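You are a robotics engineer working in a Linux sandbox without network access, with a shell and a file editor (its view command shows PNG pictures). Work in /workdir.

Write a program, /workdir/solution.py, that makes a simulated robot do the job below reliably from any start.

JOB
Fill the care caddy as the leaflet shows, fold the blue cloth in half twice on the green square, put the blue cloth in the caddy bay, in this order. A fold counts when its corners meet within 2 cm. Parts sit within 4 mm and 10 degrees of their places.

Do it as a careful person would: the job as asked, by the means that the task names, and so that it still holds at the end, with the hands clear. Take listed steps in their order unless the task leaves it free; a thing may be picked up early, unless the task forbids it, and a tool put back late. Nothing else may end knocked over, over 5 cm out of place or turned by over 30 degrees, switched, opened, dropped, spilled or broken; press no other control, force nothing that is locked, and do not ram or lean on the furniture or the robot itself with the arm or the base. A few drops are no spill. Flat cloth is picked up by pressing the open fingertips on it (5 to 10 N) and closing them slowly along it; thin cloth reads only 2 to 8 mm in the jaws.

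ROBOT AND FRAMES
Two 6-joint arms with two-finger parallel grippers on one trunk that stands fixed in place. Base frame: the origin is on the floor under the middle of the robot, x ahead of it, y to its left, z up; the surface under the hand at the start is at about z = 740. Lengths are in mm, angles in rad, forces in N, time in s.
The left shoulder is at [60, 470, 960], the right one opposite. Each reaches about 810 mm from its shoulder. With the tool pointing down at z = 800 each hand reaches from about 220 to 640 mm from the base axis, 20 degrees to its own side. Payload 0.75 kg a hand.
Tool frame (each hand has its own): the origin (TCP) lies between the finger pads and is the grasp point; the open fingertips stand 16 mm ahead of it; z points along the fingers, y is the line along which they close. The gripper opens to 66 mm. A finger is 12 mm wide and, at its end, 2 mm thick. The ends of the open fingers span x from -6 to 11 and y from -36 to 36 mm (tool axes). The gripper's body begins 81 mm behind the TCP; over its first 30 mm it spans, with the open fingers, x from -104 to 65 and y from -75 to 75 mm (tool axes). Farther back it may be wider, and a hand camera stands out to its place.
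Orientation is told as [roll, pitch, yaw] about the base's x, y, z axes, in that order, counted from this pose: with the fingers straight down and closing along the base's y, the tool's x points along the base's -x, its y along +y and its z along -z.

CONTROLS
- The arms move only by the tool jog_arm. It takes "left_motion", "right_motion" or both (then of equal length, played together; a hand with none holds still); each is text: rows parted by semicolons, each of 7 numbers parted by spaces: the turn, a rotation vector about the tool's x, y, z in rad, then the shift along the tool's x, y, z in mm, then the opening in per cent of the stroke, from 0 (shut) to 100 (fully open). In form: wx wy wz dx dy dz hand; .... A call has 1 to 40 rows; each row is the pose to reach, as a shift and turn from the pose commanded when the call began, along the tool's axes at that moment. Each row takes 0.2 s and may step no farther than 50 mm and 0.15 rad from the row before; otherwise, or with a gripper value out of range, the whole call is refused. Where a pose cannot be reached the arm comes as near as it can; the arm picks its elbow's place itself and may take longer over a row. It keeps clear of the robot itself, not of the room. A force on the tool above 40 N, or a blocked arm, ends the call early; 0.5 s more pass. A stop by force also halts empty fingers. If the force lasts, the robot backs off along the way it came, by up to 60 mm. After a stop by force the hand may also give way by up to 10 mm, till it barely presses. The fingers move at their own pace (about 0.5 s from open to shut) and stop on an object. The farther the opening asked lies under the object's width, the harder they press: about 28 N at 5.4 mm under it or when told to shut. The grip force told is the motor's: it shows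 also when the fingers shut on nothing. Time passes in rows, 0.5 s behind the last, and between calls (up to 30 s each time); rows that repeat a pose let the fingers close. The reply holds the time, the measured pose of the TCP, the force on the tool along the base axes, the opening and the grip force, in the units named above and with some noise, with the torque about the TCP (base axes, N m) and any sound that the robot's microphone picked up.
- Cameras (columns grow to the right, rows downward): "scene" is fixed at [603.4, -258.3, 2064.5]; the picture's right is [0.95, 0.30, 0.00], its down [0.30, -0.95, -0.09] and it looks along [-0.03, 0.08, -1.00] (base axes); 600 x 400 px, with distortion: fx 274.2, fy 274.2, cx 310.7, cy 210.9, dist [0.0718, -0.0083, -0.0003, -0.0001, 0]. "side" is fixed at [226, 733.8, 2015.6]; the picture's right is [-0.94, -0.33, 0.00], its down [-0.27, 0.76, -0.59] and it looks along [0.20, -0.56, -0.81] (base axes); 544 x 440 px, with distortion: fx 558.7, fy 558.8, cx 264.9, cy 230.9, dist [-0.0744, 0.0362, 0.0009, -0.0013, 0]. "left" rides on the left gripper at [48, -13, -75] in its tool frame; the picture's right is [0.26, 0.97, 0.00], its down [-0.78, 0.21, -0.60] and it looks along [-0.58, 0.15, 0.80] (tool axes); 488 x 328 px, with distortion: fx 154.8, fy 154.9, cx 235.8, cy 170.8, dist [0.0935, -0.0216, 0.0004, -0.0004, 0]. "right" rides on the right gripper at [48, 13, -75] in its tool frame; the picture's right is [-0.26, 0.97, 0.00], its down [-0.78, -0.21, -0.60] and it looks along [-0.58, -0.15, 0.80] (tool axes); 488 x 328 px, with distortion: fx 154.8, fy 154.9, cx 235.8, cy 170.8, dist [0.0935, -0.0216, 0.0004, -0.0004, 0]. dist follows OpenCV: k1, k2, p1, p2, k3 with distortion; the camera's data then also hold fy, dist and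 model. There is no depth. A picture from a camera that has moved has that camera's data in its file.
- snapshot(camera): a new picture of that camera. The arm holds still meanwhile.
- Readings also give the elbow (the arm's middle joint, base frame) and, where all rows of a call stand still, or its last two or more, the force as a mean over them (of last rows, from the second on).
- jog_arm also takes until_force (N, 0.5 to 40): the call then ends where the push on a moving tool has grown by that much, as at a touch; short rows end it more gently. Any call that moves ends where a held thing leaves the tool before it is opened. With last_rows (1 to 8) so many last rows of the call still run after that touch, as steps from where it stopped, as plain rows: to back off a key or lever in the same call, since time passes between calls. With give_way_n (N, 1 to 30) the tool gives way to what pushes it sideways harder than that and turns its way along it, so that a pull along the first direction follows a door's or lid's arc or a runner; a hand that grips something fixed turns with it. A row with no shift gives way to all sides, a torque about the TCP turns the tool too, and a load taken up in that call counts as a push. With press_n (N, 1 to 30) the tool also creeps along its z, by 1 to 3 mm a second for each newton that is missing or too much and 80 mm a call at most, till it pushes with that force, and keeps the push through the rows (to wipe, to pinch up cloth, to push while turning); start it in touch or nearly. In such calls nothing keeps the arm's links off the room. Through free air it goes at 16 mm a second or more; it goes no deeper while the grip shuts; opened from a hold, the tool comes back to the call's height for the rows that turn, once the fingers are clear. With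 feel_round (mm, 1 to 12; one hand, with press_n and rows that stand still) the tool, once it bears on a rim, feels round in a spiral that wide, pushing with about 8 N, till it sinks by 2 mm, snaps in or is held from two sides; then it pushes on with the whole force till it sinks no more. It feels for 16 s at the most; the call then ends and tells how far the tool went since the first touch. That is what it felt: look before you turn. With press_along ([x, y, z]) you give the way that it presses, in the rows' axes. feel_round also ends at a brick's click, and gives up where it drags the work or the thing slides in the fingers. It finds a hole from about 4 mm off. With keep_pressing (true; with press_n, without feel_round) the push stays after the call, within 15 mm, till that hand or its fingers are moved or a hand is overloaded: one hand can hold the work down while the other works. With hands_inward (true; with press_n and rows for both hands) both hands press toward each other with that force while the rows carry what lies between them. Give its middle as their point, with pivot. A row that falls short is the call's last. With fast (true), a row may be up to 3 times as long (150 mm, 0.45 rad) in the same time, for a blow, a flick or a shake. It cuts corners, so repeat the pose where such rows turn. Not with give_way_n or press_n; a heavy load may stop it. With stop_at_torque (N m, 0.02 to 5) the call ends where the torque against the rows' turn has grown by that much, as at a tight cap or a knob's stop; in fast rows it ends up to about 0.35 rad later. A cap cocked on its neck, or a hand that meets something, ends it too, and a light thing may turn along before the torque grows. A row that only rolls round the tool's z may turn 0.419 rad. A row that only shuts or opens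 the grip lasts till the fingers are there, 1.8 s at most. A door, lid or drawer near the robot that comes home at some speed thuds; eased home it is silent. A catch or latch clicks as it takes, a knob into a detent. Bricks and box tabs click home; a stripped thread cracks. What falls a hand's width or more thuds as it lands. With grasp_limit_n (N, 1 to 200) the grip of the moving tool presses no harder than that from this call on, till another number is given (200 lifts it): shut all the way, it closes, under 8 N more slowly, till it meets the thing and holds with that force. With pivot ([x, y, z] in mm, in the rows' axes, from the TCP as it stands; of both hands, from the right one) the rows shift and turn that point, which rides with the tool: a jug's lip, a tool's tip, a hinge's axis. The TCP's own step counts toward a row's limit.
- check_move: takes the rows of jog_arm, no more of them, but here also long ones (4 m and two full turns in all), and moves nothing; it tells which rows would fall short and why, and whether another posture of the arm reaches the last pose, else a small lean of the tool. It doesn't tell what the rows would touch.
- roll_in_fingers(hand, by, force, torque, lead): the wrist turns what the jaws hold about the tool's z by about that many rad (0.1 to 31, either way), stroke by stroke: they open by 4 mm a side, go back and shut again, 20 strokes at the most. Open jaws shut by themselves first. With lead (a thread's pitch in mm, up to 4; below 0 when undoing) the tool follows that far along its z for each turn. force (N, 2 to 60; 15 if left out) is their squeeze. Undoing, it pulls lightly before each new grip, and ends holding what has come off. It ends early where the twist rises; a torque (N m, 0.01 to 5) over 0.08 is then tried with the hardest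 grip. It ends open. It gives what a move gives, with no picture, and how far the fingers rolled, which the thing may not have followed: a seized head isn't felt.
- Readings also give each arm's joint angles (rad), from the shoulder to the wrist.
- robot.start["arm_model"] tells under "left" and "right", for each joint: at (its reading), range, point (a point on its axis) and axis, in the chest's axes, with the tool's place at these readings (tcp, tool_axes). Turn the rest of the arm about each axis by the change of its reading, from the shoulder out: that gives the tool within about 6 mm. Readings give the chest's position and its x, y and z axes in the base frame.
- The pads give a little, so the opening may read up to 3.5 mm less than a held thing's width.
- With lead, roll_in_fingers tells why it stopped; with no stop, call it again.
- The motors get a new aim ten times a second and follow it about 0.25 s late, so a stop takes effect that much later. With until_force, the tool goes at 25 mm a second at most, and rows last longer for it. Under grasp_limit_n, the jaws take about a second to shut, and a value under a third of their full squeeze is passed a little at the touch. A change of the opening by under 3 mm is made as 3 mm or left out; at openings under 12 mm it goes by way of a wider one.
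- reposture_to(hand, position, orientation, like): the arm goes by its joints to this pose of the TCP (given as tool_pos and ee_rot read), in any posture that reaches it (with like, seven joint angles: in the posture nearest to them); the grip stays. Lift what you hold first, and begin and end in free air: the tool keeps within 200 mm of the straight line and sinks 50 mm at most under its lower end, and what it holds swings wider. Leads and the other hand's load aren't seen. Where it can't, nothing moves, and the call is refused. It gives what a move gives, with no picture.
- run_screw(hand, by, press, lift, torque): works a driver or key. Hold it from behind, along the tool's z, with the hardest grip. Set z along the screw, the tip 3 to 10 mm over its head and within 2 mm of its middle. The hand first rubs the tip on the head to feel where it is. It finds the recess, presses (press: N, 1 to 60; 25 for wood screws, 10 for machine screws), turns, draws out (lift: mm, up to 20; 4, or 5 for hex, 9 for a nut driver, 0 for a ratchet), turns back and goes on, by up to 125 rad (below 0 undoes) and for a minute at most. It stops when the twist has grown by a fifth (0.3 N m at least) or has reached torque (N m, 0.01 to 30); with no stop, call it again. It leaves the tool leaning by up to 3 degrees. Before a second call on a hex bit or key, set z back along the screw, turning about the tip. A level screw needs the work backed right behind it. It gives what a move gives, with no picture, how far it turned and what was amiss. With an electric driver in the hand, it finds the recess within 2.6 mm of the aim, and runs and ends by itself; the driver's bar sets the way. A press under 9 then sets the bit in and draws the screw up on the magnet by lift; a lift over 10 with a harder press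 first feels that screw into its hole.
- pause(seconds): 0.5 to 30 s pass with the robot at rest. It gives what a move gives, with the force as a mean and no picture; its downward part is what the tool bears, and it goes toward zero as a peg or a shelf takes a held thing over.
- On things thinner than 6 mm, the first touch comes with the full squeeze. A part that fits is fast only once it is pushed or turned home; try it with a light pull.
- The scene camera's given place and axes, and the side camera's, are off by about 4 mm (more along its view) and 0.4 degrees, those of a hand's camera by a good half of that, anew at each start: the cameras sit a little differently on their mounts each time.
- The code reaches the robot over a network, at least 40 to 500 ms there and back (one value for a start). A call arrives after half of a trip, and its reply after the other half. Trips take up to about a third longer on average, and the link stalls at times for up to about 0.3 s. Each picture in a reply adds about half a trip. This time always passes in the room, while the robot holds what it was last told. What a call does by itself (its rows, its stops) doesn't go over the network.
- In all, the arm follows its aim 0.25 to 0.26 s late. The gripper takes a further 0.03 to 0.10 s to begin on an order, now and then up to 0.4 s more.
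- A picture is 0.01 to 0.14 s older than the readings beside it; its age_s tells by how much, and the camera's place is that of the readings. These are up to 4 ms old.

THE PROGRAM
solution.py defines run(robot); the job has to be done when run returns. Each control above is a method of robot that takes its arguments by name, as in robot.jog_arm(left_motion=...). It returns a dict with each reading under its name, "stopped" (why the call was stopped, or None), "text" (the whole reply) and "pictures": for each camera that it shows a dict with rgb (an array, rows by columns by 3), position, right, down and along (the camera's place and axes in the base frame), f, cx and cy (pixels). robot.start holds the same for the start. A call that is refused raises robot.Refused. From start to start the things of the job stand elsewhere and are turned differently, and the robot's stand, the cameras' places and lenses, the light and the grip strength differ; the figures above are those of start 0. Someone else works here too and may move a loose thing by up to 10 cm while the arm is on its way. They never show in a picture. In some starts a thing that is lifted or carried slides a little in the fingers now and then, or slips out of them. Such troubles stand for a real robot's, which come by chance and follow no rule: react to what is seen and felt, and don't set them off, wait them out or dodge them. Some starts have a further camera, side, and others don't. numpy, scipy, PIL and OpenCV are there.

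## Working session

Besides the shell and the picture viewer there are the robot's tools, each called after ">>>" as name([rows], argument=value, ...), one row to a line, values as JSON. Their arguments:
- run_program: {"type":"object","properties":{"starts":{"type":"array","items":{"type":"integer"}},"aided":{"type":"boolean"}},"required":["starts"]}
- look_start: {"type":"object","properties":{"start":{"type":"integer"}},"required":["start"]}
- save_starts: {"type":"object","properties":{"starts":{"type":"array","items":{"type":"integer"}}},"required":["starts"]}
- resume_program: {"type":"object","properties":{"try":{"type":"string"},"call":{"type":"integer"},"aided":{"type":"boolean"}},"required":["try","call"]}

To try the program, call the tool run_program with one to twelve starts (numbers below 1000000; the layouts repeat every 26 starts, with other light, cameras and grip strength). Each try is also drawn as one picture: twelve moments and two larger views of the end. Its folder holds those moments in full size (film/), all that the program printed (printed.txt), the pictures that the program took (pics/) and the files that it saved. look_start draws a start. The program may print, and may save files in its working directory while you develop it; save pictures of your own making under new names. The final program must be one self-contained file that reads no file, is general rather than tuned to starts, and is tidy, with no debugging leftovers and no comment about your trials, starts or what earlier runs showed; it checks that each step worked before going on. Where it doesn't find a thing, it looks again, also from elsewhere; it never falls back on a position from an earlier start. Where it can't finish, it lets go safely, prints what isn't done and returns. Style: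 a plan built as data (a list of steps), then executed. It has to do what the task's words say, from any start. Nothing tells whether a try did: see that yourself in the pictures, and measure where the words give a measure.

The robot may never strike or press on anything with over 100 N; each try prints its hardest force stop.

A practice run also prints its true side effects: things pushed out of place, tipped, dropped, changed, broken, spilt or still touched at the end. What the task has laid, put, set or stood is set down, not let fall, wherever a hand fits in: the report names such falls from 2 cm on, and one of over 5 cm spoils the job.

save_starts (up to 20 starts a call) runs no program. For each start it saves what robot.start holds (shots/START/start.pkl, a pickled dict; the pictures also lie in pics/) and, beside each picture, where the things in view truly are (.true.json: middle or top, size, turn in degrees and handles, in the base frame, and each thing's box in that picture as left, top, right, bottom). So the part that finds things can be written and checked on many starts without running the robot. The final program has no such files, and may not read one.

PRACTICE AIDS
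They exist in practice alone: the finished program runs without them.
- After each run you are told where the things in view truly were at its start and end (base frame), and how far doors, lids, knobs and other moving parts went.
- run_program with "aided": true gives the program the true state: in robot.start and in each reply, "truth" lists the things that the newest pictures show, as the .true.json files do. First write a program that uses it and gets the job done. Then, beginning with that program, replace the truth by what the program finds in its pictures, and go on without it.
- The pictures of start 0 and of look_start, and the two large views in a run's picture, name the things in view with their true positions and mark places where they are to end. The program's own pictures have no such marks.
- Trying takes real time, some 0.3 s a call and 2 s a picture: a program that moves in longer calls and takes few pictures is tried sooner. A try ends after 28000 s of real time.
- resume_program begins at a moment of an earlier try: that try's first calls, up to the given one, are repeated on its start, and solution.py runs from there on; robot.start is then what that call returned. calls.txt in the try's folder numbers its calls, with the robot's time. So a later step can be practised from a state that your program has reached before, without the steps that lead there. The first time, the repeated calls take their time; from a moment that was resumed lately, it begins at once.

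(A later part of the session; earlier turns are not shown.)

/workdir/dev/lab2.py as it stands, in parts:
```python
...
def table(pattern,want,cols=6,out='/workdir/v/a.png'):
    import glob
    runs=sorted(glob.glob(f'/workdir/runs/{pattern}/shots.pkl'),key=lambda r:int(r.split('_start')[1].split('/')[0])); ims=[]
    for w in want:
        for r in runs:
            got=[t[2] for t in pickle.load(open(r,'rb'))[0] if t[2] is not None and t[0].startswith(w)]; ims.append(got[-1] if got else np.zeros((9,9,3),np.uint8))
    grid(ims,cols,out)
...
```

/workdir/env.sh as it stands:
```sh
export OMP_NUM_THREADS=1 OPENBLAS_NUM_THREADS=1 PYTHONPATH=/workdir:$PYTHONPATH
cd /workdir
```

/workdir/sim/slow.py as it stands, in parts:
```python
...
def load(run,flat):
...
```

```bash
cd /workdir; cat dev/lab2.py | head -120; ls exp | tr '\n' ' '
```

```text
from dev.fold import *
def idx(s,n): return [s.order['ADBC'.index(k)] for k in n]
def at(s,n,c=None): c=s.known() if c is None else c; return c[idx(s,n)].mean(0)
def corner_frame(s,target,c=None):
    """origin in the lower corner(s); u along the way the flap came from, v along the other edge"""
    o=at(s,target,c)*[1,1,0]+[0,0,TABLE]; y=flat(at(s,'D',c)-at(s,'C',c)); x=np.cross(y,UP)
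    if target in('D','C'): return o,x,(-y if target=='D' else y)
    u=s.along if target=='BC' else -s.along; return o,u,np.cross(s.along,UP)
def plan(fr,first,W):
    ws=[first]
    for w in W: ws.append(world(fr,[*w,0][:5],ws[-1][3]))
    return ws
def hold(s,held,fr,yaw,W,inner=34,outer=-10,tilt=2,side=0):
    o,u,v=fr; d=u*np.cos(np.radians(yaw))+v*np.sin(np.radians(yaw)); c=at(s,held)+side*v
    s.at=np.r_[(c+inner*d)[:2],TABLE+3,bearing(d),-tilt]; s.f,s.sl=s.flip_for(plan(fr,s.at,W)); return s.take(c,d,s.f,inner,outer,tilt)
def move(s,fr,W,speed=151):
    ws=plan(fr,s.at,W); s.at=ws[-1]; return glide(s,ws,s.f,speed)
def drop(s):
    s.R.settle(tipped(s.at,s.f),TIP,(2,3),2); s.let_go()
def above(s,tag,at=None):
    R=s.R; at=np.array(s.truth['centre'])+s.off if at is None else at; R.opening=66; rise(R,830); R.swing(tool_pose([at[0]-125,at[1]-10,985],0,-25,10)); c=s.now(tag)
    top_view(s,s.shots[-1][1],np.array(s.truth['centre'])+s.off,c,tag,175,1.75); return c
def pairs(s):
    return {n:np.array(rel(corner_frame(s,t),at(s,n))[:2]) for n,t in('AD','BC')}
def report1(s,tag):
    c=above(s,tag); p=s.shots[-1][1]; fr=s.frame1(c); g=pairs(s)
    print('  R',tag,'A',g['A'].tolist(),'B',g['B'].tolist(),'top %.0f'%(s.truth['top_z']-TABLE),'crease',profile(s,p),'drift',ri(fr[0]-s.o0)[:2],'%.0f'%bearing(fr[1])); return g
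def first_fold(s,tag,held,W,stops,yaw=135,side=0,inner=34,**kw):
    s.name(); target={'A':'D','B':'C'}[held]; free='B' if held=='A' else 'A'; s.o0=s.frame1(s.known())[0]
    for t in range(2):
        if hold(s,held,corner_frame(s,target),yaw,W,inner,inner-44,side=side): break
        s.let_go(40); s.over('again')
    s.now('held'); fr=corner_frame(s,target); trail=[]
    for a,b in zip([0,*stops],[*stops,len(W)]):
        move(s,fr,W[a:b])
        if b<len(W):
            s.now('step'); out=np.array(rel(corner_frame(s,target),np.array(s.truth['corners'])+s.off)); trail.append(str(rel(corner_frame(s,{'A':'D','B':'C'}[free]),at(s,free))).replace(' ',''))
    drop(s); trail and print('  R   free corner',*trail,'slack %.0f'%s.sl); return report1(s,tag)
def report2(s,tag,fr):
    c=above(s,tag); o=at(s,s.base)*[1,1,0]+[0,0,TABLE]
    print('  R',tag,stack(s),'ADBC',str(rel((o,*fr[1:]),c[s.order])).replace(' ',''),'drift',rel(fr,o)[:2])
def second_fold(s,tag,held,W,stops,yaw=135,side=0,inner=44,outer=-16,tilt=4):
    s.along=flat(at(s,'AD')-at(s,'BC')); s.base=target='BC' if held=='AD' else 'AD'
    for t in range(2):
        if hold(s,held,corner_frame(s,target),yaw,W,inner,outer,tilt,side): break
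        s.let_go(40); s.over('again')
    w=s.R.width; fr0=corner_frame(s,target)
    for a,b in zip([0,*stops],[*stops,len(W)]):
        s.now('step'); fr=corner_frame(s,target); held_at=rel((s.tip()*[1,1,0]+[0,0,TABLE],*fr[1:]),s.known()[idx(s,held)]-UP*(s.tip()[2]-TABLE)); move(s,fr,W[a:b],110)
    drop(s); print('  R   w',w,'in hand',held_at,'slack %.0f'%s.sl); report2(s,tag,fr0)
def results(pattern):
    import glob
    rows=[(l.split('_start')[1],[t[3:].rstrip() for t in open(l+'/full.txt') if t.startswith('  R') or 'Error' in t or 'Refused' in t]) for l in glob.glob('/workdir/runs/'+pattern)]
    for st,ls in sorted(rows,key=lambda r:int(r[0])):
        print('==',st); print('\n'.join(ls))
def table(pattern,want,cols=6,out='/workdir/v/a.png'):
    import glob
    runs=sorted(glob.glob(f'/workdir/runs/{pattern}/shots.pkl'),key=lambda r:int(r.split('_start')[1].split('/')[0])); ims=[]
    for w in want:
        for r in runs:
            got=[t[2] for t in pickle.load(open(r,'rb'))[0] if t[2] is not None and t[0].startswith(w)]; ims.append(got[-1] if got else np.zeros((9,9,3),np.uint8))
    grid(ims,cols,out)
STARTS=[1,5,7,8,18,24,27,31,33,34,44,50]
HEAD=[(137,171,50,155,0),(-30,168,84,165,0),(-8,102,122,190,0)]
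def correct(s,n,tag,lean=25):
    target={'A':'D','B':'C'}[n]; fr=corner_frame(s,target); e=pairs(s)[n]; t=e+24; end=(21,21,14,45,-lean)
    if e[0]>8: W=[(t[0]-8,t[1],45,45,0),(8,30,60,45,0),(4,18,22,45,-10),end]
    elif e[1]>8: W=[((t[0]+21)/2,(t[1]+12)/2,24,45,0),(21,10,16,45,-10),end]
    elif e[0]<min(pairs(s)['B' if n=='A' else 'A'][0]-14,-16): W=[(50,30,62,45,0),(30,22,36,45,-10),end]
    else: W=[(25,24,20,45,-10),(48,24,20,45,-15),end]
    if not hold(s,n,fr,45,W,tilt=2 if min(e)<-15 else .7): s.let_go(40); print('  R   empty'); return report1(s,tag+n)
    w=s.R.width; s.now('held'); move(s,corner_frame(s,target),W,110); drop(s); return report1(s,tag+n+' w%.1f'%w)
def tidy(s,g,tries=3,limit=12):
    for k in range(tries):
        n=max(g,key=lambda n:norm(g[n])*(1.5 if n=='B' else 1)*(norm(g[n])>limit))
        if not limit<norm(g[n])<100: break
        g=correct(s,n,'fix')
    return g
def tip_pose(p,heading,tilt=0,spin=0): T=tool_pose((0,0,0),heading,tilt,spin); return pose(np.asarray(p,float)-T[:3,:3]@TIP,T[:3,:3])
def through(s,ws,speed,spin=0):
    """ws: x, y, z of the fingertips, heading, tilt"""
    ws=np.array(ws,float); t=np.cumsum([0]+[max(norm(b[:3]-a[:3]),norm(b[3:]-a[3:])*1.5,1) for a,b in zip(ws,ws[1:])]); t/=t[-1]
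    def way(u): w=[np.interp(u,t,v) for v in ws.T]; return s.R.joints_for(tip_pose(w[:3],w[3],w[4],spin))
    return s.R.free_move(way,speed)
def leaning(R,p,a,least=0,spin=0):
    best=max(range(int(least),88,2),key=lambda l:min(R.slack(tip_pose(p,a,l,spin)),3)-l*1e-3); return np.r_[p,a,best]
def spy(s,tag,at,half=150):
    p=s.b.left.look(); c=s.known(); s.shots.append((tag,p,label(seen_from(p,at,half,(300,250)),f'{s.start} {tag}'),c,s.truth['top_z'])); return c
def carry_stack(s,inset=60,spin=0,W=64,force=8,touch=60,hang=125,eyes=True):
    R=s.R; b=s.b; c=s.known(); mid=np.array(s.truth['centre'])+s.off; tip=c.mean(0)*[1,1,0]+UP*TABLE; inw=flat(mid-tip); a0=bearing(inw); g=tip+inset*inw
    bay=apply(b.caddy,[*BAY_CENTRE[:2],FLOOR-DECK]); d=flat(apply(b.caddy,[1,1,0])-b.caddy[:3,3]); a=bearing(d); fr=(bay,d,np.cross(UP,d))
    if eyes: b.left.swing(tool_pose(bay+[-210,130,170],-40,35,-12))
    s.press(tip_pose(g+UP*22,a0,0,spin),W,force); z0=s.tip()[2]-TABLE; R.set_opening(0,12,press_n=force); s.now('bay gripped'); print('grip z %.0f'%z0,'w',R.width,ri(s.known()[s.order]-s.tip()))
    end=inset-99-3; ws=[np.r_[s.tip(),a0,0],np.r_[g+inw*50+UP*100,a0,5],np.r_[g+inw*100+UP*185,a,15],leaning(R,bay+d*(touch-40)+[0,-90,hang+65],a,25,spin),leaning(R,bay+d*touch+UP*(hang+40),a,25,spin)]
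    for u in(0,.33,.66,1): ws.append(leaning(R,bay+d*(touch+(end-touch)*u)+UP*(hang+(20-hang)*u),a,20,spin))
    print('leans',[int(w[4]) for w in ws],['%.0f'%R.slack(tip_pose(w[:3],w[3],w[4],spin)) for w in ws]); through(s,ws[:5],120,spin)
    for k in range(4,9):
        if eyes or k==8:
            c=spy(s,'bay %d'%k,bay+UP*(130-25*(k-4))+d*20); out=np.array(rel(fr,np.array(s.truth['corners'])+s.off)); print(' w',R.width,'tip',rel(fr,s.tip()),rel(fr,c[s.order]),'far',out[np.argmax(out[:,0])].tolist())
        if k<8: through(s,ws[k:k+2],70,spin)
    R.set_opening(W,4); R.line(shifted(R.tool,-60*R.tool[:3,2]+UP*20),80); c=spy(s,'bay end',bay+UP*10); out=np.array(s.truth['corners'])[:,:2]+s.off[:2]-bay[:2]
    print('bay',stack(s),ri(c[s.order]-bay),'outline',ri(out))
def down(T): return list(-T[2,:3].round(4))
def bear(s,T,W,force):
    R=s.R; R.opening=W; rise(R,830); R.swing(at_height(T,max(T[2,3]+35,815))); R.line(T,90); R.settle(T,TIP,(2.5,.6),3); R.set_opening(W,8,press_n=force,press_along=down(T))
def stack_pose(s):
    c=s.known(); out=np.array(s.truth['corners'])+s.off; mid=out.mean(0)*[1,1,0]+UP*TABLE; return mid,flat(mid-c.mean(0))
def bay_frame(s):
    b=s.b; d=flat(apply(b.caddy,[1,1,0])-b.caddy[:3,3]); return apply(b.caddy,[*BAY_CENTRE[:2],FLOOR-DECK]),d,np.cross(UP,d)
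def shove(s,p,q,a,b,z=14,force=5):
    """press at p with the closing line across bearing a, end at q across bearing b"""
    R=s.R; lean=max(leaning(R,np.r_[r[:2],TABLE+6],h)[4] for r,h in((p,a),(q,b)))
    bear(s,tip_pose(np.r_[p[:2],TABLE+z],a,lean),60,force); T=tip_pose(np.r_[q[:2],s.tip()[2]],b,lean); R.line(T,60,press_n=force,press_along=down(T)); R.lift(R.tool[2,3]+60,100); return lean
def bay_report(s,tag):
    R=s.R; bay=bay_frame(s)[0]; rise(R,860); R.opening=66; R.swing(tip_pose(leaning(R,bay+[-90,-90,170],47,10)[:3],47,25,10)); c=s.now(tag); p=s.shots[-1][1]
    top_view(s,p,bay,c,tag,150,1.5); print('  R',tag,stack(s),str(ri(c[s.order]-bay)).replace(' ',''),'outline',str(ri(np.array(s.truth['corners'])[:,:2]+s.off[:2]-bay[:2])).replace(' ',''))
def drag_stack(s,tag,inset=52,lift=45,first=False,most=40):
    R=s.R; bay,d,e=bay_frame(s); a=bearing(d); mid,inw=stack_pose(s)
    if first:
        goal=bay+[-135,-215,0]; shove(s,mid+25*inw,goal+25*d,bearing(inw),a); R.lift(860); s.now('bay entry'); mid,inw=stack_pose(s); print('  R   entry',stack(s),ri(mid-goal)[:2],'%.0f'%bearing(inw))
all.py b1.py b2.py b3.py b4.py b5.py bag1.py c1.py cloth1.py cloth10.py cloth11.py cloth12.py cloth13.py cloth14.py cloth15.py cloth16.py cloth17.py cloth2.py cloth3.py cloth4.py cloth5.py cloth6.py cloth7.py cloth8.py cloth9.py fast1.py feel.py fill1.py fold1.py fold2.py fold3.py fold4.py fold5.py fold6.py fold7.py fold8.py fold9.py hand1.py hand2.py hand3.py hand4.py hang1.py hang2.py m1.py model.py r1.py r2.py survey1.py t1.py t2.py two1.py 
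```

```bash
cd /workdir; sed -n 60,117p dev/fold.py | cut -c1-260; for s in 5 1; do grep -v "^   \[" runs/053_start$s/full.txt | cut -c1-170 | tail -n +3 | head -40; done; grep -l "unfold" exp/*.py
```

```text
        for w in W: ws.append(world(fr,w,ws[-1][3]))
        f,sl=s.flip_for(ws); ok=s.take(c0,inw,f,**grip); s.w=R.width; s.sl=sl
        if not ok: print(' ',tag,'EMPTY',R.width); s.let_go(40); return None
        if track:
            for k in range(len(ws)-3) if steps else []: s.go(ws[k:k+2],f,speed); print('     ',rel(fr,s.now(tag+' step')[s.order]))
            s.go(ws[-3:-1] if steps else ws[:-1],f,speed); c=s.now(tag+' high'); print('  ',tag,s.info,'w',s.w,R.width,'slack %.0f'%sl,'high',rel(fr,c[s.order]))
            e=world(frame(c),W[-1],ws[-2][3]); s.go([ws[-2],e],f,last); R.settle(tipped(e,f),TIP,(2,3),2)
            c=s.now(tag+' held'); print('    tip',rel(fr,s.tip()),'held',rel(fr,c[s.order]))
        else: s.go(ws,f,speed)
        s.let_go(); c=s.over(tag); print('    end',rel(fr,c[s.order]),'top',s.truth['top_z']-TABLE); return c
    def slide(s,p,q,closing,turn_by):
        R=s.R; ws=[np.r_[p[:2],TABLE+9,closing,0],np.r_[q[:2],TABLE+9,closing+turn_by,0]]; f,_=s.flip_for(ws); s.press(tipped(ws[0],f),60,5,.6)
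        R.line(at_height(tipped(ws[1],f),R.tool[2,3]),60,press_n=5); R.lift(800,100)
    def onto_square(s):
        s.robot.snapshot(camera='scene'); c=s.known()
        for k in range(4):
            mid=c.mean(0); yaw=(bearing(c[0]-c[1])+45)%90-45; d=(s.centre-mid)*[1,1,0]
            if abs(d[0])<12 and abs(d[1])<25 and abs(yaw)<6: break
            if norm(d)<12: d=level(-90)
            lead=max((yaw+90*j for j in range(4)),key=lambda a:level(a)@d)
            s.slide(mid+100*level(lead),s.centre+100*level(lead-yaw),lead+90,-yaw); c=s.over('slid',s.centre)
        s.data.append(('flat',c)); return c
    def name(s):
        c=s.known(); far=np.argsort(-c[:,0]); A,B=sorted(far[:2],key=lambda k:-c[k,1]); D,C=sorted(far[2:],key=lambda k:-c[k,1]); s.order=[A,D,B,C]; return c
    def frame1(s,c):
        A,D,B,C=s.order; y=flat(c[D]-c[C]); return (c[C]+c[D])/2*[1,1,0]+[0,0,TABLE],np.cross(y,UP),y
    def gaps1(s):
        A,D,B,C=s.order; c=s.known(); o,x,y=s.frame1(c); return [ri([d@x,d@y]) for d in(c[A]-c[D],c[B]-c[C])]
    def first(s,W,tag='one',**kw):
        for t in range(2):
            c=s.name(); A,D,B,C=s.order; c=s.carry(c[A],flat(c[C]-c[A]),s.frame1,W,tag,**kw)
            if c is not None: return c
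            s.over('again')
    def second(s,W,tag='two',t_edge=0,**kw):
        A,D,B,C=s.order
        for t in range(2):
            c=s.known(); u=flat(c[D]-c[C]); v=np.cross(u,UP); inw=unit(v-u); fr=lambda c:((c[B]+c[C])/2*[1,1,0]+[0,0,TABLE],u,v)
            if t_edge: inw=-u
            c=s.carry((c[A]+c[D])/2+t_edge*v,inw,fr,W,tag,**{'inner':44,'outer':-16,'tilt':4,**kw})
            if c is not None: return c
            s.over('again')
    def spread(s): c=s.known(); return np.linalg.norm(c[:,None,:2]-c[None,:,:2],axis=2).max()
    def stray(s):
        """the corner that is out of a flat square, and where it belongs"""
        c=s.known(); opts=[]
        for k in range(4):
            a,o,b=c[(k+1)%4],c[(k+2)%4],c[(k+3)%4]; opts.append((abs(norm(a-o)-279)+abs(norm(b-o)-279)+abs(norm(a-b)-394),k,a+b-o))
        return min(opts,key=lambda t:t[0])
    def unfold(s):
        A,D,B,C=s.order; c=s.known(); o,x,y=s.frame1(c)
        s.carry(c[A],unit(x-y),s.frame1,[[65,-9,141,342,2],[188,12,86,319,-12],[244,0,101,384,3],[300,150,30,415,3]],'undo',129,track=False,tilt=0)
        for k in range(3):
            bad,j,home=s.stray(); c=s.known(); d=(home-c[j])*[1,1,0]
            if bad<40 and norm(d)<18 and s.truth['top_z']<TABLE+14: return True
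            if bad>70 or norm(d)<18: return False
            n=unit(d); out=flat(home-c[(j+2)%4]); inw=-(out-2*(out@n)*n); fr=(c[j]*[1,1,0]+[0,0,TABLE],n,np.cross(UP,n)); L=norm(d); a=bearing(inw)-bearing(n); e=near(bearing(out)-bearing(n),a)
            s.carry(c[j],inw,lambda c:fr,[[L*.3,0,30+L*.35,a,0],[L*.7,0,30+L*.35,e,0],[L-10*np.cos(np.radians(e)),-10*np.sin(np.radians(e)),18,e,10]],'fix',110,track=False,tilt=0 if c[j,2]>TABLE+2 else 2)
        return False
   back 20 in 34 1.9
   p4 tip [-13, 75, 39] A [7, 10, 14] B [4, -31, 1] C [-3, -125] D [14, 155]
   p4 tip [0, 86, 33] A [8, 10, 14] B [1, -29, 1] C [-11, -113] D [16, 165]
   p5 tip [123, 26, 141] A [8, 8, 14] B [3, -12, 6] C [-11, -113] D [18, 166]
   p5 tip [124, 25, 154] A [9, 9, 14] B [2, 5, 7] C [-11, -113] D [17, 166]
   p6 tip [44, 106, 69] A [8, 9, 15] B [1, 10, 3] C [-11, -113] D [15, 166]
   p7 tip [37, 111, 48] A [8, 10, 14] B [-1, 9, 2] C [-11, -111] D [10, 169]
ONE back 20 [[40, 0], [-1, 9]] 34.0
== checkpoint 77 one
    end [[302, 144, 19], [82, 158, 1], [351, -120, 3], [70, -124, 1]] top 28.0
    stray 13 64 28.0 0.96
    end [[44, 6, 18], [-212, 80, 1], [-7, -261, 2], [-282, -194, 1]] top 18.0
    stray 11 20 18.0 1.0
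    end [[0, 0, 18], [-219, 152, 1], [-134, -236, 2], [-373, -84, 1]] top 18.0
    stray 11 20 18.0 1.0
    end [[0, 0, 18], [-219, 152, 1], [-134, -236, 2], [-373, -84, 1]] top 18.0
calls 121 wall 260 cpu 7
   back 20 in 33 2.1
   p4 tip [-7, 86, 38] A [-3, -3, 8] B [14, -29, 1] C [2, -134] D [6, 146]
   p4 tip [1, 98, 32] A [-2, -2, 8] B [5, -21, 1] C [2, -133] D [6, 146]
   p4 tip [0, 102, 32] A [-2, -3, 8] B [3, -19, 1] C [2, -133] D [6, 146]
   p5 tip [122, 26, 142] A [-3, -3, 9] B [3, -7, 2] C [2, -133] D [6, 146]
   p5 tip [123, 26, 149] A [-3, -2, 9] B [3, -2, 3] C [2, -133] D [6, 146]
   p6 tip [44, 107, 67] A [-3, -2, 8] B [3, -1, 2] C [2, -132] D [6, 146]
   p7 tip [32, 114, 46] A [-4, -1, 8] B [3, -2, 2] C [2, -131] D [6, 147]
ONE back 20 [[17, -5], [3, -1]] 17.0
== checkpoint 79 one
    end [[293, 140, 24], [102, 162, 1], [232, -112, 22], [85, -111, 1]] top 24.0
    stray 157 49 24.0 0.66
calls 88 wall 226 cpu 7
exp/fold1.py
exp/fold7.py
```

```bash
cd /workdir; . ./env.sh; cat exp/b5.py | cut -c1-250; python - <<'E'
from dev.lab2 import *
table('096_*',['one'],6)
E
```

```text
from dev.lab2 import *
def main(s):
    k=STARTS.index(s.start); s.onto_square()
    g=first_fold(s,'one','A',N2,[]); s.ck('one'); peek_at(s,'A','one'); peek_at(s,'B','one'); g=tidy2(s,g); s.ck('tidy')
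    if max(map(norm,g.values()))>35: return
    recentre(s); second_fold(s,'two','AD',W2,[]); s.ck('two')
    mid,inw=stack_pose(s); peek(s,at(s,'BC'),bearing(inw),'peek two'); above(s,'before')
    corner_drag(s,'drag P%d'%(k%3),*[(44,-16,5),(32,-14,6),(50,-14,7)][k%3],shift=(20,100,0)); s.ck('drag')
run=run_lab(main)
```

View /workdir/v/a.png

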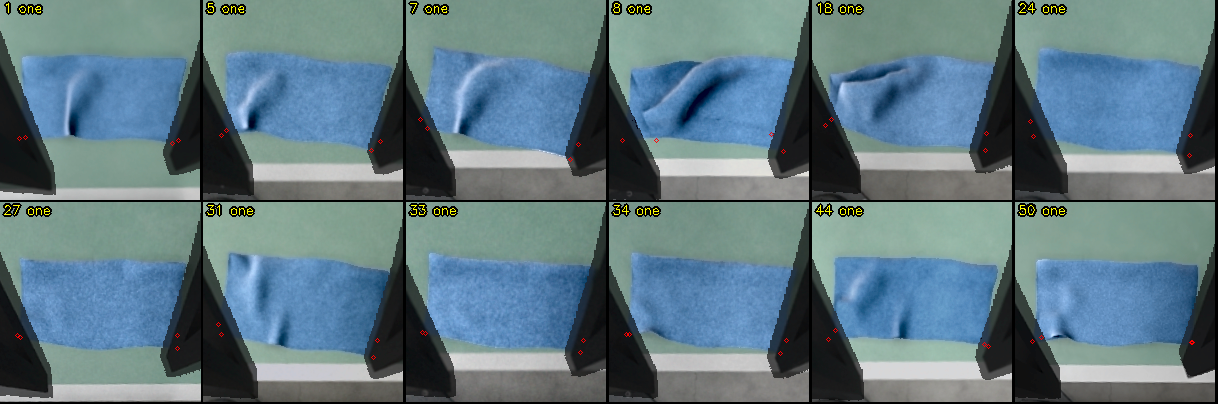

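```bash
cd /workdir; grep -hn "N[0-9]\s*=\|N[0-9]':\|HEAD\b.*=\|W[0-9]\s*=" exp/*.py dev/*.py | cut -c1-420 | tail -30; for r in 086 087 088 089 090 091 092 093 095 097; do echo $r $(ls -d runs/${r}_* | wc -l) $(cat runs/${r}_*/full.txt | grep -c "  R "); done
```

```text
4:W2=[[210,60,90,145],[130,110,100,165],[50,100,80,195],[35,50,60,215],[22,22,22,225,15]]
5:W3=[[215,45,80,150],[140,60,115,180],[60,55,90,205],[25,35,60,220],[22,22,22,225,15]]
3:V={'N1':HEAD+[(50,115,158,200,0),(110,120,165,210,0),(115,75,125,215,0),(90,48,100,220,0),(35,35,85,220,0)]+END,
4:   'N2':HEAD+[(-4,20,24,220,0),(122,119,169,210,0),(35,34,80,220,0)]+END,
5:   'N3':HEAD+[(50,125,145,200,0),(128,125,140,210,0),(130,80,110,215,0),(95,50,95,220,0),(35,35,85,220,0)]+END}
6:W2=[[210,60,90,145],[130,110,100,165],[50,100,80,195],[35,50,60,215],[22,22,22,225,15]]
7:W3=[[215,45,80,150],[140,60,115,180],[60,55,90,205],[5,30,60,220],[22,22,20,225,25]]
3:N2=HEAD+[(-4,20,24,220,0),(122,119,169,210,0),(35,34,80,220,0)]+END
4:W2=[[210,60,90,145],[130,110,100,165],[50,100,80,195],[35,50,60,215],[22,22,22,225,15]]
5:W4=[[210,60,90,145],[130,110,100,165],[50,100,80,195],[32,45,58,215],[18,14,24,225,15],[22,20,16,225,28]]
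3:F={'N2':HEAD+[(-4,20,24,220,0),(122,119,169,210,0),(35,34,80,220,0)]+END,
4:   'N6':HEAD+[(-4,20,24,220,0),(122,119,169,210,0),(85,50,125,215,0),(40,32,98,220,0),(14,26,55,220,0),(14,20,22,222,10),(19,21,14,225,25)]}
2:W1=[[140,5,87,205,0],[56,-22,101,205,-22],[6,30,86,151,-18],[18,128,16,115,25]]
3:W2=[[175,90,90,148,-8],[105,100,70,172,-12],[46,75,52,212,-8],[22,24,19,220,15]]
2:W1=np.c_[[[137,-31,50],[-30,-28,84],[-8,38,122],[-4,120,24],[133,21,169],[43,108,67],[13,124,17]],[205,195,170,140,150,140,130],[0]*6+[15]].tolist()
3:W2=[[210,60,90,145,0],[130,110,100,165,0],[50,100,80,195,0],[35,50,60,215,0],[24,24,22,225,15]]
2:W1=np.c_[[[137,-31,50],[-30,-28,84],[-8,38,122],[-4,120,24],[133,21,169],[43,108,67],[13,124,17]],[205,195,170,140,150,140,130],[0]*6+[15]].tolist()
64:HEAD=[(137,171,50,155,0),(-30,168,84,165,0),(-8,102,122,190,0)]
160:N2=HEAD+[(-4,20,24,220,0),(122,119,169,210,0),(35,34,80,220,0)]+END
161:W2=[[210,60,90,145],[130,110,100,165],[50,100,80,195],[35,50,60,215],[22,22,22,225,15]]
086 1 1
087 1 1
088 1 1
089 1 1
090 1 0
091 1 0
092 1 0
093 1 0
095 12 60
097 1 0
```

```bash
cd /workdir; grep -h "  R .* A \[.*crease" runs/0[789]*/full.txt | grep -v " fix\| two" | awk '{print}' | sed 's/  R //; s/, /,/g' | sort -s -k1,1 | cut -c1-110 | head -130
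```

```text
RaA w2.4 A [10,7] B [0,10] top 20 crease [140,140,140,136,130,126,122] drift [5,5] 4
RaA w2.0 A [23,9] B [-11,43] top 38 crease [108,134,138,132,128,122,120] drift [-8,22] 0
RaA w2.2 A [2,18] B [-21,47] top 40 crease [134,128,126,126,130,130,122] drift [-2,20] 2
RaA w2.0 A [3,11] B [-24,43] top 33 crease [136,138,142,142,136,130,124] drift [4,10] -4
RaA w2.6 A [23,20] B [3,19] top 42 crease [122,126,122,130,136,140,138] drift [-2,20] -2
RaA w3.3 A [26,11] B [13,-3] top 27 crease [140,144,150,150,146,140,136] drift [-20,0] -5
RaB w2.1 A [-5,38] B [6,9] top 31 crease [132,136,142,138,128,124,120] drift [6,6] 4
RaB w2.0 A [-15,78] B [-12,23] top 49 crease [80,90,102,112,124,118,118] drift [0,22] -3
RaB w1.8 A [-6,65] B [-17,19] top 29 crease [124,128,130,126,126,124,120] drift [0,19] 4
RaB w1.4 A [3,13] B [22,-12] top 28 crease [136,140,142,144,138,134,128] drift [6,10] -2
RaB w2.4 A [20,23] B [8,-4] top 46 crease [0,124,124,122,124,130,88] drift [15,42] 6
RaB w3.1 A [15,-1] B [13,-4] top 19 crease [138,136,136,136,136,134,134] drift [-16,10] -5
RbA w2.4 A [-8,22] B [-17,26] top 36 crease [130,128,134,138,134,130,124] drift [12,8] 1
RbA w2.3 A [16,27] B [-20,50] top 43 crease [126,132,140,142,136,128,122] drift [6,22] -2
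RbA w1.9 A [12,27] B [23,30] top 37 crease [134,136,134,136,140,142,144] drift [-18,26] 3
RbA w3.1 A [-21,48] B [22,29] top 45 crease [122,126,124,130,144,152,152] drift [-4,19] -4
RbA w2.8 A [-11,52] B [16,25] top 48 crease [100,110,120,132,140,138,130] drift [10,20] -8
RbA w1.7 A [58,29] B [20,43] top 43 crease [140,142,138,150,154,150,144] drift [-15,10] 7
RbB w2.4 A [9,18] B [-15,21] top 25 crease [138,142,142,142,132,126,122] drift [6,4] 4
RbB w1.5 A [-11,80] B [-17,27] top 33 crease [124,132,138,128,128,122,120] drift [8,22] -2
RbB w2.6 A [11,29] B [9,35] top 38 crease [0,138,138,138,136,134,114] drift [0,2] 1
RbB w1.9 A [-18,75] B [4,18] top 37 crease [122,126,122,138,144,142,136] drift [0,20] -1
RbB w2.8 A [18,40] B [-26,12] top 41 crease [0,100,104,108,114,104,84] drift [48,6] -0
RbB w4.8 A [14,64] B [22,22] top 35 crease [108,140,148,154,154,150,138] drift [0,10] -2
RcA w1.8 A [19,1] B [-39,84] top 33 crease [142,142,138,128,118,106,100] drift [8,-10] 3
RcA w2.0 A [-3,27] B [-28,49] top 39 crease [130,126,126,128,132,128,122] drift [2,18] -3
RcA w2.2 A [6,36] B [-33,42] top 31 crease [136,138,140,138,128,122,120] drift [3,18] -2
RcA w5.2 A [-1,58] B [22,52] top 44 crease [122,122,120,118,130,142,144] drift [-19,14] 13
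RcA w2.2 A [10,8] B [1,7] top 24 crease [132,134,134,138,140,134,132] drift [-8,25] 2
RcA w2.4 A [20,20] B [12,16] top 34 crease [134,136,136,138,144,142,140] drift [1,10] 1
RcB w2.5 A [15,75] B [-16,46] top 46 crease [130,124,120,116,108,102,100] drift [8,-6] 3
RcB w2.5 A [-7,55] B [-12,30] top 31 crease [124,130,140,142,138,130,122] drift [6,17] -2
RcB w1.8 A [-2,45] B [13,12] top 35 crease [132,138,140,144,138,132,122] drift [0,15] -3
RcB w2.7 A [54,32] B [29,29] top 42 crease [130,144,142,156,160,156,150] drift [-18,-7] 7
RcB w1.6 A [3,25] B [6,16] top 26 crease [132,134,134,138,136,132,130] drift [-7,26] 3
RcB w1.9 A [10,17] B [22,-13] top 20 crease [138,144,142,144,146,144,148] drift [4,10] -1
RdA w2.3 A [19,13] B [-25,36] top 23 crease [146,148,148,142,132,126,122] drift [4,26] -1
RdA w2.0 A [18,24] B [36,18] top 39 crease [140,142,140,142,150,156,156] drift [-14,21] 1
RdA w2.0 A [11,3] B [-11,20] top 21 crease [136,140,142,142,138,134,128] drift [5,12] -2
RdA w2.5 A [20,13] B [-2,19] top 26 crease [140,140,140,142,144,138,134] drift [-10,24] 2
RdA w2.2 A [8,14] B [5,16] top 25 crease [132,136,134,138,142,136,132] drift [-5,15] -1
RdA w2.5 A [4,-17] B [8,6] top 30 crease [120,126,132,138,138,136,132] drift [-2,-18] -3
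RdB w2.1 A [-16,43] B [7,20] top 46 crease [126,130,134,132,130,126,124] drift [5,22] -2
RdB w2.7 A [15,28] B [28,12] top 37 crease [140,144,142,142,146,150,146] drift [-14,22] 1
RdB w2.0 A [9,8] B [8,2] top 20 crease [136,140,140,144,144,140,138] drift [4,13] -2
RdB w1.9 A [20,13] B [13,-5] top 18 crease [138,140,140,142,144,138,134] drift [-12,28] 3
RdB w3.4 A [20,21] B [5,18] top 26 crease [136,138,138,140,142,138,132] drift [-4,18] -1
RdB w2.1 A [12,17] B [8,8] top 23 crease [140,144,144,144,146,140,136] drift [1,5] -3
one M5 A [15,15] B [-30,44] top 39 crease [96,118,134,140,132,126,120] drift [4,10] 3
one E5 A [55,22] B [7,42] top 41 crease [104,120,128,140,146,146,138] drift [-6,11] 9
one mirr A [107,22] B [8,18] top 24 crease [142,146,144,144,142,140,136] drift [10,-15] 4
one M5 A [16,31] B [-1,37] top 35 crease [140,140,140,146,148,142,138] drift [-2,6] 6
one E5 A [-1,11] B [-18,69] top 46 crease [78,96,108,106,100,88,84] drift [12,13] 0
one mirr A [50,34] B [13,30] top 34 crease [154,150,146,144,144,140,140] drift [4,-12] -3
one M5 A [18,9] B [-15,37] top 33 crease [144,142,142,148,146,140,132] drift [-4,4] 1
one E5 A [48,-2] B [-1,35] top 34 crease [142,140,142,146,146,142,138] drift [4,12] 4
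one E5 A [35,10] B [-16,76] top 52 crease [62,96,116,108,106,106,100] drift [15,14] -0
one mirr A [132,26] B [13,23] top 24 crease [138,138,136,140,140,136,134] drift [2,-18] -2
one mirr A [40,42] B [14,31] top 34 crease [158,158,150,142,142,140,140] drift [2,-12] -2
one M5 A [18,23] B [0,34] top 33 crease [142,142,142,146,148,142,138] drift [-4,4] 4
one N1 A [-9,7] B [-17,23] top 30 crease [132,126,124,124,126,128,130] drift [8,11] 3
one N2 A [18,17] B [-1,-8] top 31 crease [122,126,126,128,132,138,136] drift [1,20] -3
one N3 A [1,10] B [97,29] top 37 crease [70,96,112,124,128,124,122] drift [4,12] 1
one N2 A [-12,10] B [-30,9] top 17 crease [126,124,124,128,130,124,122] drift [9,27] -6
one N3 A [9,19] B [-1,28] top 44 crease [66,108,122,126,136,142,140] drift [0,12] 1
one N1 A [-14,9] B [-30,39] top 35 crease [128,126,124,124,128,126,122] drift [14,15] -6
one N2 A [-4,6] B [-17,0] top 20 crease [134,130,130,130,130,130,132] drift [0,10] -5
one N3 A [-2,4] B [-8,1] top 19 crease [136,130,130,130,130,132,136] drift [10,16] -3
one N2 A [-8,4] B [-21,0] top 19 crease [130,126,126,126,128,126,126] drift [12,14] -4
one N1 A [-12,15] B [-21,31] top 37 crease [126,124,124,122,124,124,122] drift [3,22] -3
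one N3 A [6,7] B [107,41] top 39 crease [66,94,110,124,128,124,122] drift [6,13] -4
one N1 A [-4,16] B [-3,11] top 33 crease [136,128,126,124,126,136,138] drift [10,10] -3
one A [11,24] B [-4,20] top 29 crease [140,144,142,146,146,142,138] drift [4,14] 1
one A [42,8] B [7,7] top 35 crease [122,134,146,146,148,142,140] drift [-4,20] 5
one A [2,8] B [-17,0] top 38 crease [70,90,106,120,128,126,130] drift [8,20] -2
one A [15,25] B [2,18] top 24 crease [144,144,144,148,150,142,138] drift [-10,20] -1
one A [9,25] B [3,9] top 26 crease [146,150,148,150,150,144,138] drift [0,22] -0
one A [10,16] B [-2,-1] top 41 crease [72,88,98,110,126,138,140] drift [-4,18] -3
one A [15,1] B [-36,10] top 32 crease [122,128,128,130,128,126,120] drift [4,14] -3
one A [-12,11] B [-22,-3] top 18 crease [130,130,128,130,132,126,126] drift [8,6] -4
one A [9,38] B [11,13] top 45 crease [126,134,138,142,144,144,144] drift [-2,28] -5
one A [-3,16] B [-18,2] top 20 crease [138,134,134,132,132,130,130] drift [6,16] -3
one N2 A [-2,3] B [-22,5] top 19 crease [136,130,128,128,128,126,126] drift [8,11] 3
one N6 A [-4,46] B [-1,22] top 47 crease [82,92,104,118,134,140,136] drift [-1,24] -4
one N6 A [-22,37] B [-35,47] top 38 crease [126,128,128,128,132,126,122] drift [8,22] -2
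one N2 A [-18,15] B [-33,15] top 25 crease [124,124,124,128,130,124,120] drift [2,14] -3
one N6 A [11,46] B [36,20] top 41 crease [140,144,142,144,152,158,158] drift [-6,20] -2
one N6 A [16,7] B [-22,46] top 35 crease [142,144,144,146,140,134,126] drift [2,8] -3
one N2 A [4,39] B [23,27] top 48 crease [122,126,126,136,146,152,154] drift [-5,20] -3
one N6 A [1,16] B [-32,44] top 35 crease [140,140,142,138,130,124,120] drift [2,19] -1
one N6 A [16,53] B [29,19] top 40 crease [138,142,150,156,160,160,156] drift [-6,22] -1
one N6 A [-7,39] B [-2,21] top 37 crease [122,124,134,142,144,138,132] drift [2,23] -3
one N6 A [14,20] B [-19,32] top 31 crease [142,144,146,146,140,136,130] drift [4,10] -2
one N2 A [14,7] B [1,3] top 18 crease [142,146,146,146,144,142,138] drift [3,7] -3
one A [2,13] B [-7,12] top 20 crease [140,142,144,144,140,140,140] drift [3,16] -0
one A [10,11] B [-30,1] top 35 crease [88,98,110,122,128,124,120] drift [4,17] -3
one A [-25,8] B [-35,-2] top 19 crease [126,124,124,122,122,124,120] drift [10,27] -5
one A [-4,5] B [-23,1] top 19 crease [130,128,126,128,130,126,126] drift [6,9] -0
one A [-17,8] B [-30,4] top 16 crease [124,124,124,128,128,124,122] drift [10,22] -6
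one A [-3,5] B [-21,5] top 20 crease [136,130,128,128,130,128,128] drift [8,12] -3
one A [0,5] B [-22,10] top 19 crease [140,136,134,132,132,128,126] drift [1,6] -2
one A [15,11] B [3,8] top 17 crease [140,144,144,146,146,142,138] drift [0,24] -2
one A [9,10] B [-17,16] top 20 crease [140,144,144,140,134,132,132] drift [6,18] -2
one A [6,17] B [-2,-1] top 19 crease [138,138,138,136,134,136,132] drift [3,22] -0
one A [-13,15] B [-29,10] top 21 crease [126,126,126,128,130,124,122] drift [10,24] -9
one A [5,59] B [29,22] top 42 crease [126,132,142,146,156,160,158] drift [-3,22] -4
rub A [-5,7] B [-17,0] top 18 crease [134,130,130,130,128,126,128] drift [8,-12] -1
rub A [-4,7] B [-17,0] top 18 crease [136,132,130,130,130,128,128] drift [14,-17] 2
rub A [-4,7] B [-17,0] top 18 crease [134,130,128,128,128,126,128] drift [8,-16] -1
w1.9 [30 28] A [-5,8] B [-15,-6] top 21 crease [134,130,128,128,128,126,128] drift [-3,-4] -5
w1.9 [19 24] A [-15,47] B [-6,21] top 29 crease [124,130,136,146,146,142,138] drift [-4,-4] -5
w1.9 [19 23] A [-13,64] B [-10,24] top 33 crease [122,128,136,140,134,132,132] drift [-4,-4] -5
w1.9 [17 23] A [-5,8] B [-6,-5] top 21 crease [134,130,130,128,128,126,128] drift [-3,-4] -5
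w1.9 [18 24] A [-12,25] B [-3,1] top 20 crease [130,130,132,134,134,138,136] drift [-4,-4] -5
w1.9 [20 23] A [-4,7] B [-16,-3] top 21 crease [134,130,130,128,128,128,130] drift [-4,-4] -6
w1.9 [16 33] A [-5,7] B [-7,-1] top 21 crease [134,130,128,128,128,128,132] drift [-4,-8] -4
w1.9 [13 35] A [-6,8] B [-9,2] top 21 crease [134,130,128,128,128,128,132] drift [-2,-9] -3
w2.0 [16 27] A [-11,22] B [-5,3] top 27 crease [130,130,130,132,134,138,138] drift [-4,-6] -5
```

```bash
cd /workdir; . ./env.sh; sed -n 150,200p dev/lab2.py | cut -c1-260; python - <<'E'
from dev.peeks import *
for r in ('096_start7','095_start7'):
    print([t[0] for t in pickle.load(open(f'runs/{r}/shots.pkl','rb'))[0]])
E
```

```text
def peek_at(s,n,tag):
    o,u,v=corner_frame(s,{'A':'D','B':'C'}[n]); peek(s,o,bearing(u+v),'peek %s %s'%(n,tag))
def relay(s,n,W,tag,speed=140):
    target={'A':'D','B':'C'}[n]; e=pairs(s)[n]
    if not hold(s,n,corner_frame(s,target),45,W,tilt=2 if min(e)<-15 else .7): s.let_go(40); print('  R   empty'); return report1(s,tag+n)
    w=s.R.width; s.now('held'); move(s,corner_frame(s,target),W,speed); drop(s); peek_at(s,n,tag); return report1(s,tag+n+' w%.1f'%w)
def recentre(s):
    o,x,y=s.frame1(s.known()); d=(s.centre-140*level(0)-o)*[1,1,0]
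    if d[0]>22 or abs(d[1])>50: s.slide(o+80*x,o+80*level(0)+d,bearing(y),-bearing(x)); s.now('slid'); s.o0=s.frame1(s.known())[0]; print('  R   slid',pairs(s))
END=[(0,35,55,220,0),(0,22,22,222,10),(20,21,14,225,25)]
N2=HEAD+[(-4,20,24,220,0),(122,119,169,210,0),(35,34,80,220,0)]+END
W2=[[210,60,90,145],[130,110,100,165],[50,100,80,195],[35,50,60,215],[22,22,22,225,15]]
def mend(s,n,tag,lean=25):
    target={'A':'D','B':'C'}[n]; fr=corner_frame(s,target); g=pairs(s); e=g[n]; t=e+24; end=(21,21,14,45,-lean); other=g['B' if n=='A' else 'A']
    if e[0]>16: k,W='lift',[(t[0]-8,t[1],45,45,0),(8,30,60,45,0),(4,18,22,45,-10),end]
    elif e[1]>8 or e[0]>6: k,W='pull',[((t[0]+21)/2,(t[1]+12)/2,24,45,0),(21-6*(e[0]>6),10,16,45,-10),end]
    elif e[0]<min(other[0]-14,-22): k,W='big',[(50,30,62,45,0),(30,22,36,45,-10),end]
    else: k,W='push',[(25,24,20,45,-10),(48,24,20,45,-15),end]
    if not hold(s,n,fr,45,W,tilt=2 if min(e)<-15 else .7): s.let_go(40); print('  R   empty'); return report1(s,tag+n)
    w=s.R.width; move(s,fr,W,110); drop(s); peek_at(s,n,tag); return report1(s,'%s%s %s w%.1f'%(tag,n,k,w))
def tidy2(s,g,tries=3,limit=13):
    for k in range(tries):
        n=max(g,key=lambda n:norm(g[n])*(1.3 if n=='B' else 1)*(norm(g[n])>limit))
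        if not limit<norm(g[n])<100: break
        g=mend(s,n,'fix')
    return g
def folded_corner(s):
    p=s.shots[-1][1]; mid,inw=stack_pose(s); G=table_grid((mid[0]-130,mid[0]+130),(mid[1]-130,mid[1]+130),1.5,TABLE+7)
    rgb=p.sample(p.rgb,p.pixels(G)); b=ndimage.binary_opening((rgb[...,2]-rgb[...,1])/(rgb.sum(-1)+.02)>.03,iterations=2); P=G[b]; t=(P-mid)@inw
    q=P[t>t.max()-10].mean(0); return q+inw*(t.max()-(q-mid)@inw),inw
def corner_drag(s,tag,inner,outer,tilt,lean=30,lift=45,shift=(120,200,0)):
    q,inw=folded_corner(s); mid,_=stack_pose(s); a=bearing(inw); before=stack(s); R=s.R
    g=(q-inner*inw)*[1,1,0]+UP*TABLE; G=g+shift; b=near(45,a)
    ws=[np.r_[g+3*UP,a+180,-tilt],np.r_[g+inw*25+UP*lift,a+180,0],np.r_[(g+G)/2+[-50,0,lift],b+180,lean/2],np.r_[G-70*level(b)+UP*(lift+4),b+180,lean],np.r_[G-20*level(b)+UP*(lift-8),b+180,lean],np.r_[G+UP*16,b+180,lean]]
    f,sl=s.flip_for(ws); ok=s.take(q,-inw,f,inner,outer,tilt); w=R.width; c=s.now('gripped'); print('  R   corner at %.0f, w %.1f slack %.0f'%((q-mid)@inw,w,sl),stack(s))
    glide(s,ws,f,90); s.now('dragged'); print('  R   w',R.width,stack(s)); s.let_go(50); above(s,tag); mid,inw=stack_pose(s)
    print('  R',tag,before,'->',stack(s),'mid',rel((G,level(b),level(b+90)),mid)[:2],'yaw %.0f'%(bearing(inw)-b))
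['slid', 'slid', 'held', 'one', 'peek A one', 'peek B one', 'peek B fix', 'fixB pull w2.2', 'peek A fix', 'fixA pull w2.2', 'peek A fix', 'fixA pull w2.2', 'slid', 'step', 'two', 'peek two', 'before', 'gripped', 'dragged', 'drag P2']
['slid', 'slid', 'held', 'one N6', 'peek A one', 'peek B one', 'held', 'peek B Rc', 'RcB w1.9', 'held', 'peek A Rc', 'RcA w2.4', 'held', 'peek B Rd', 'RdB w3.4', 'held', 'peek A Rd', 'RdA w2.2']
```

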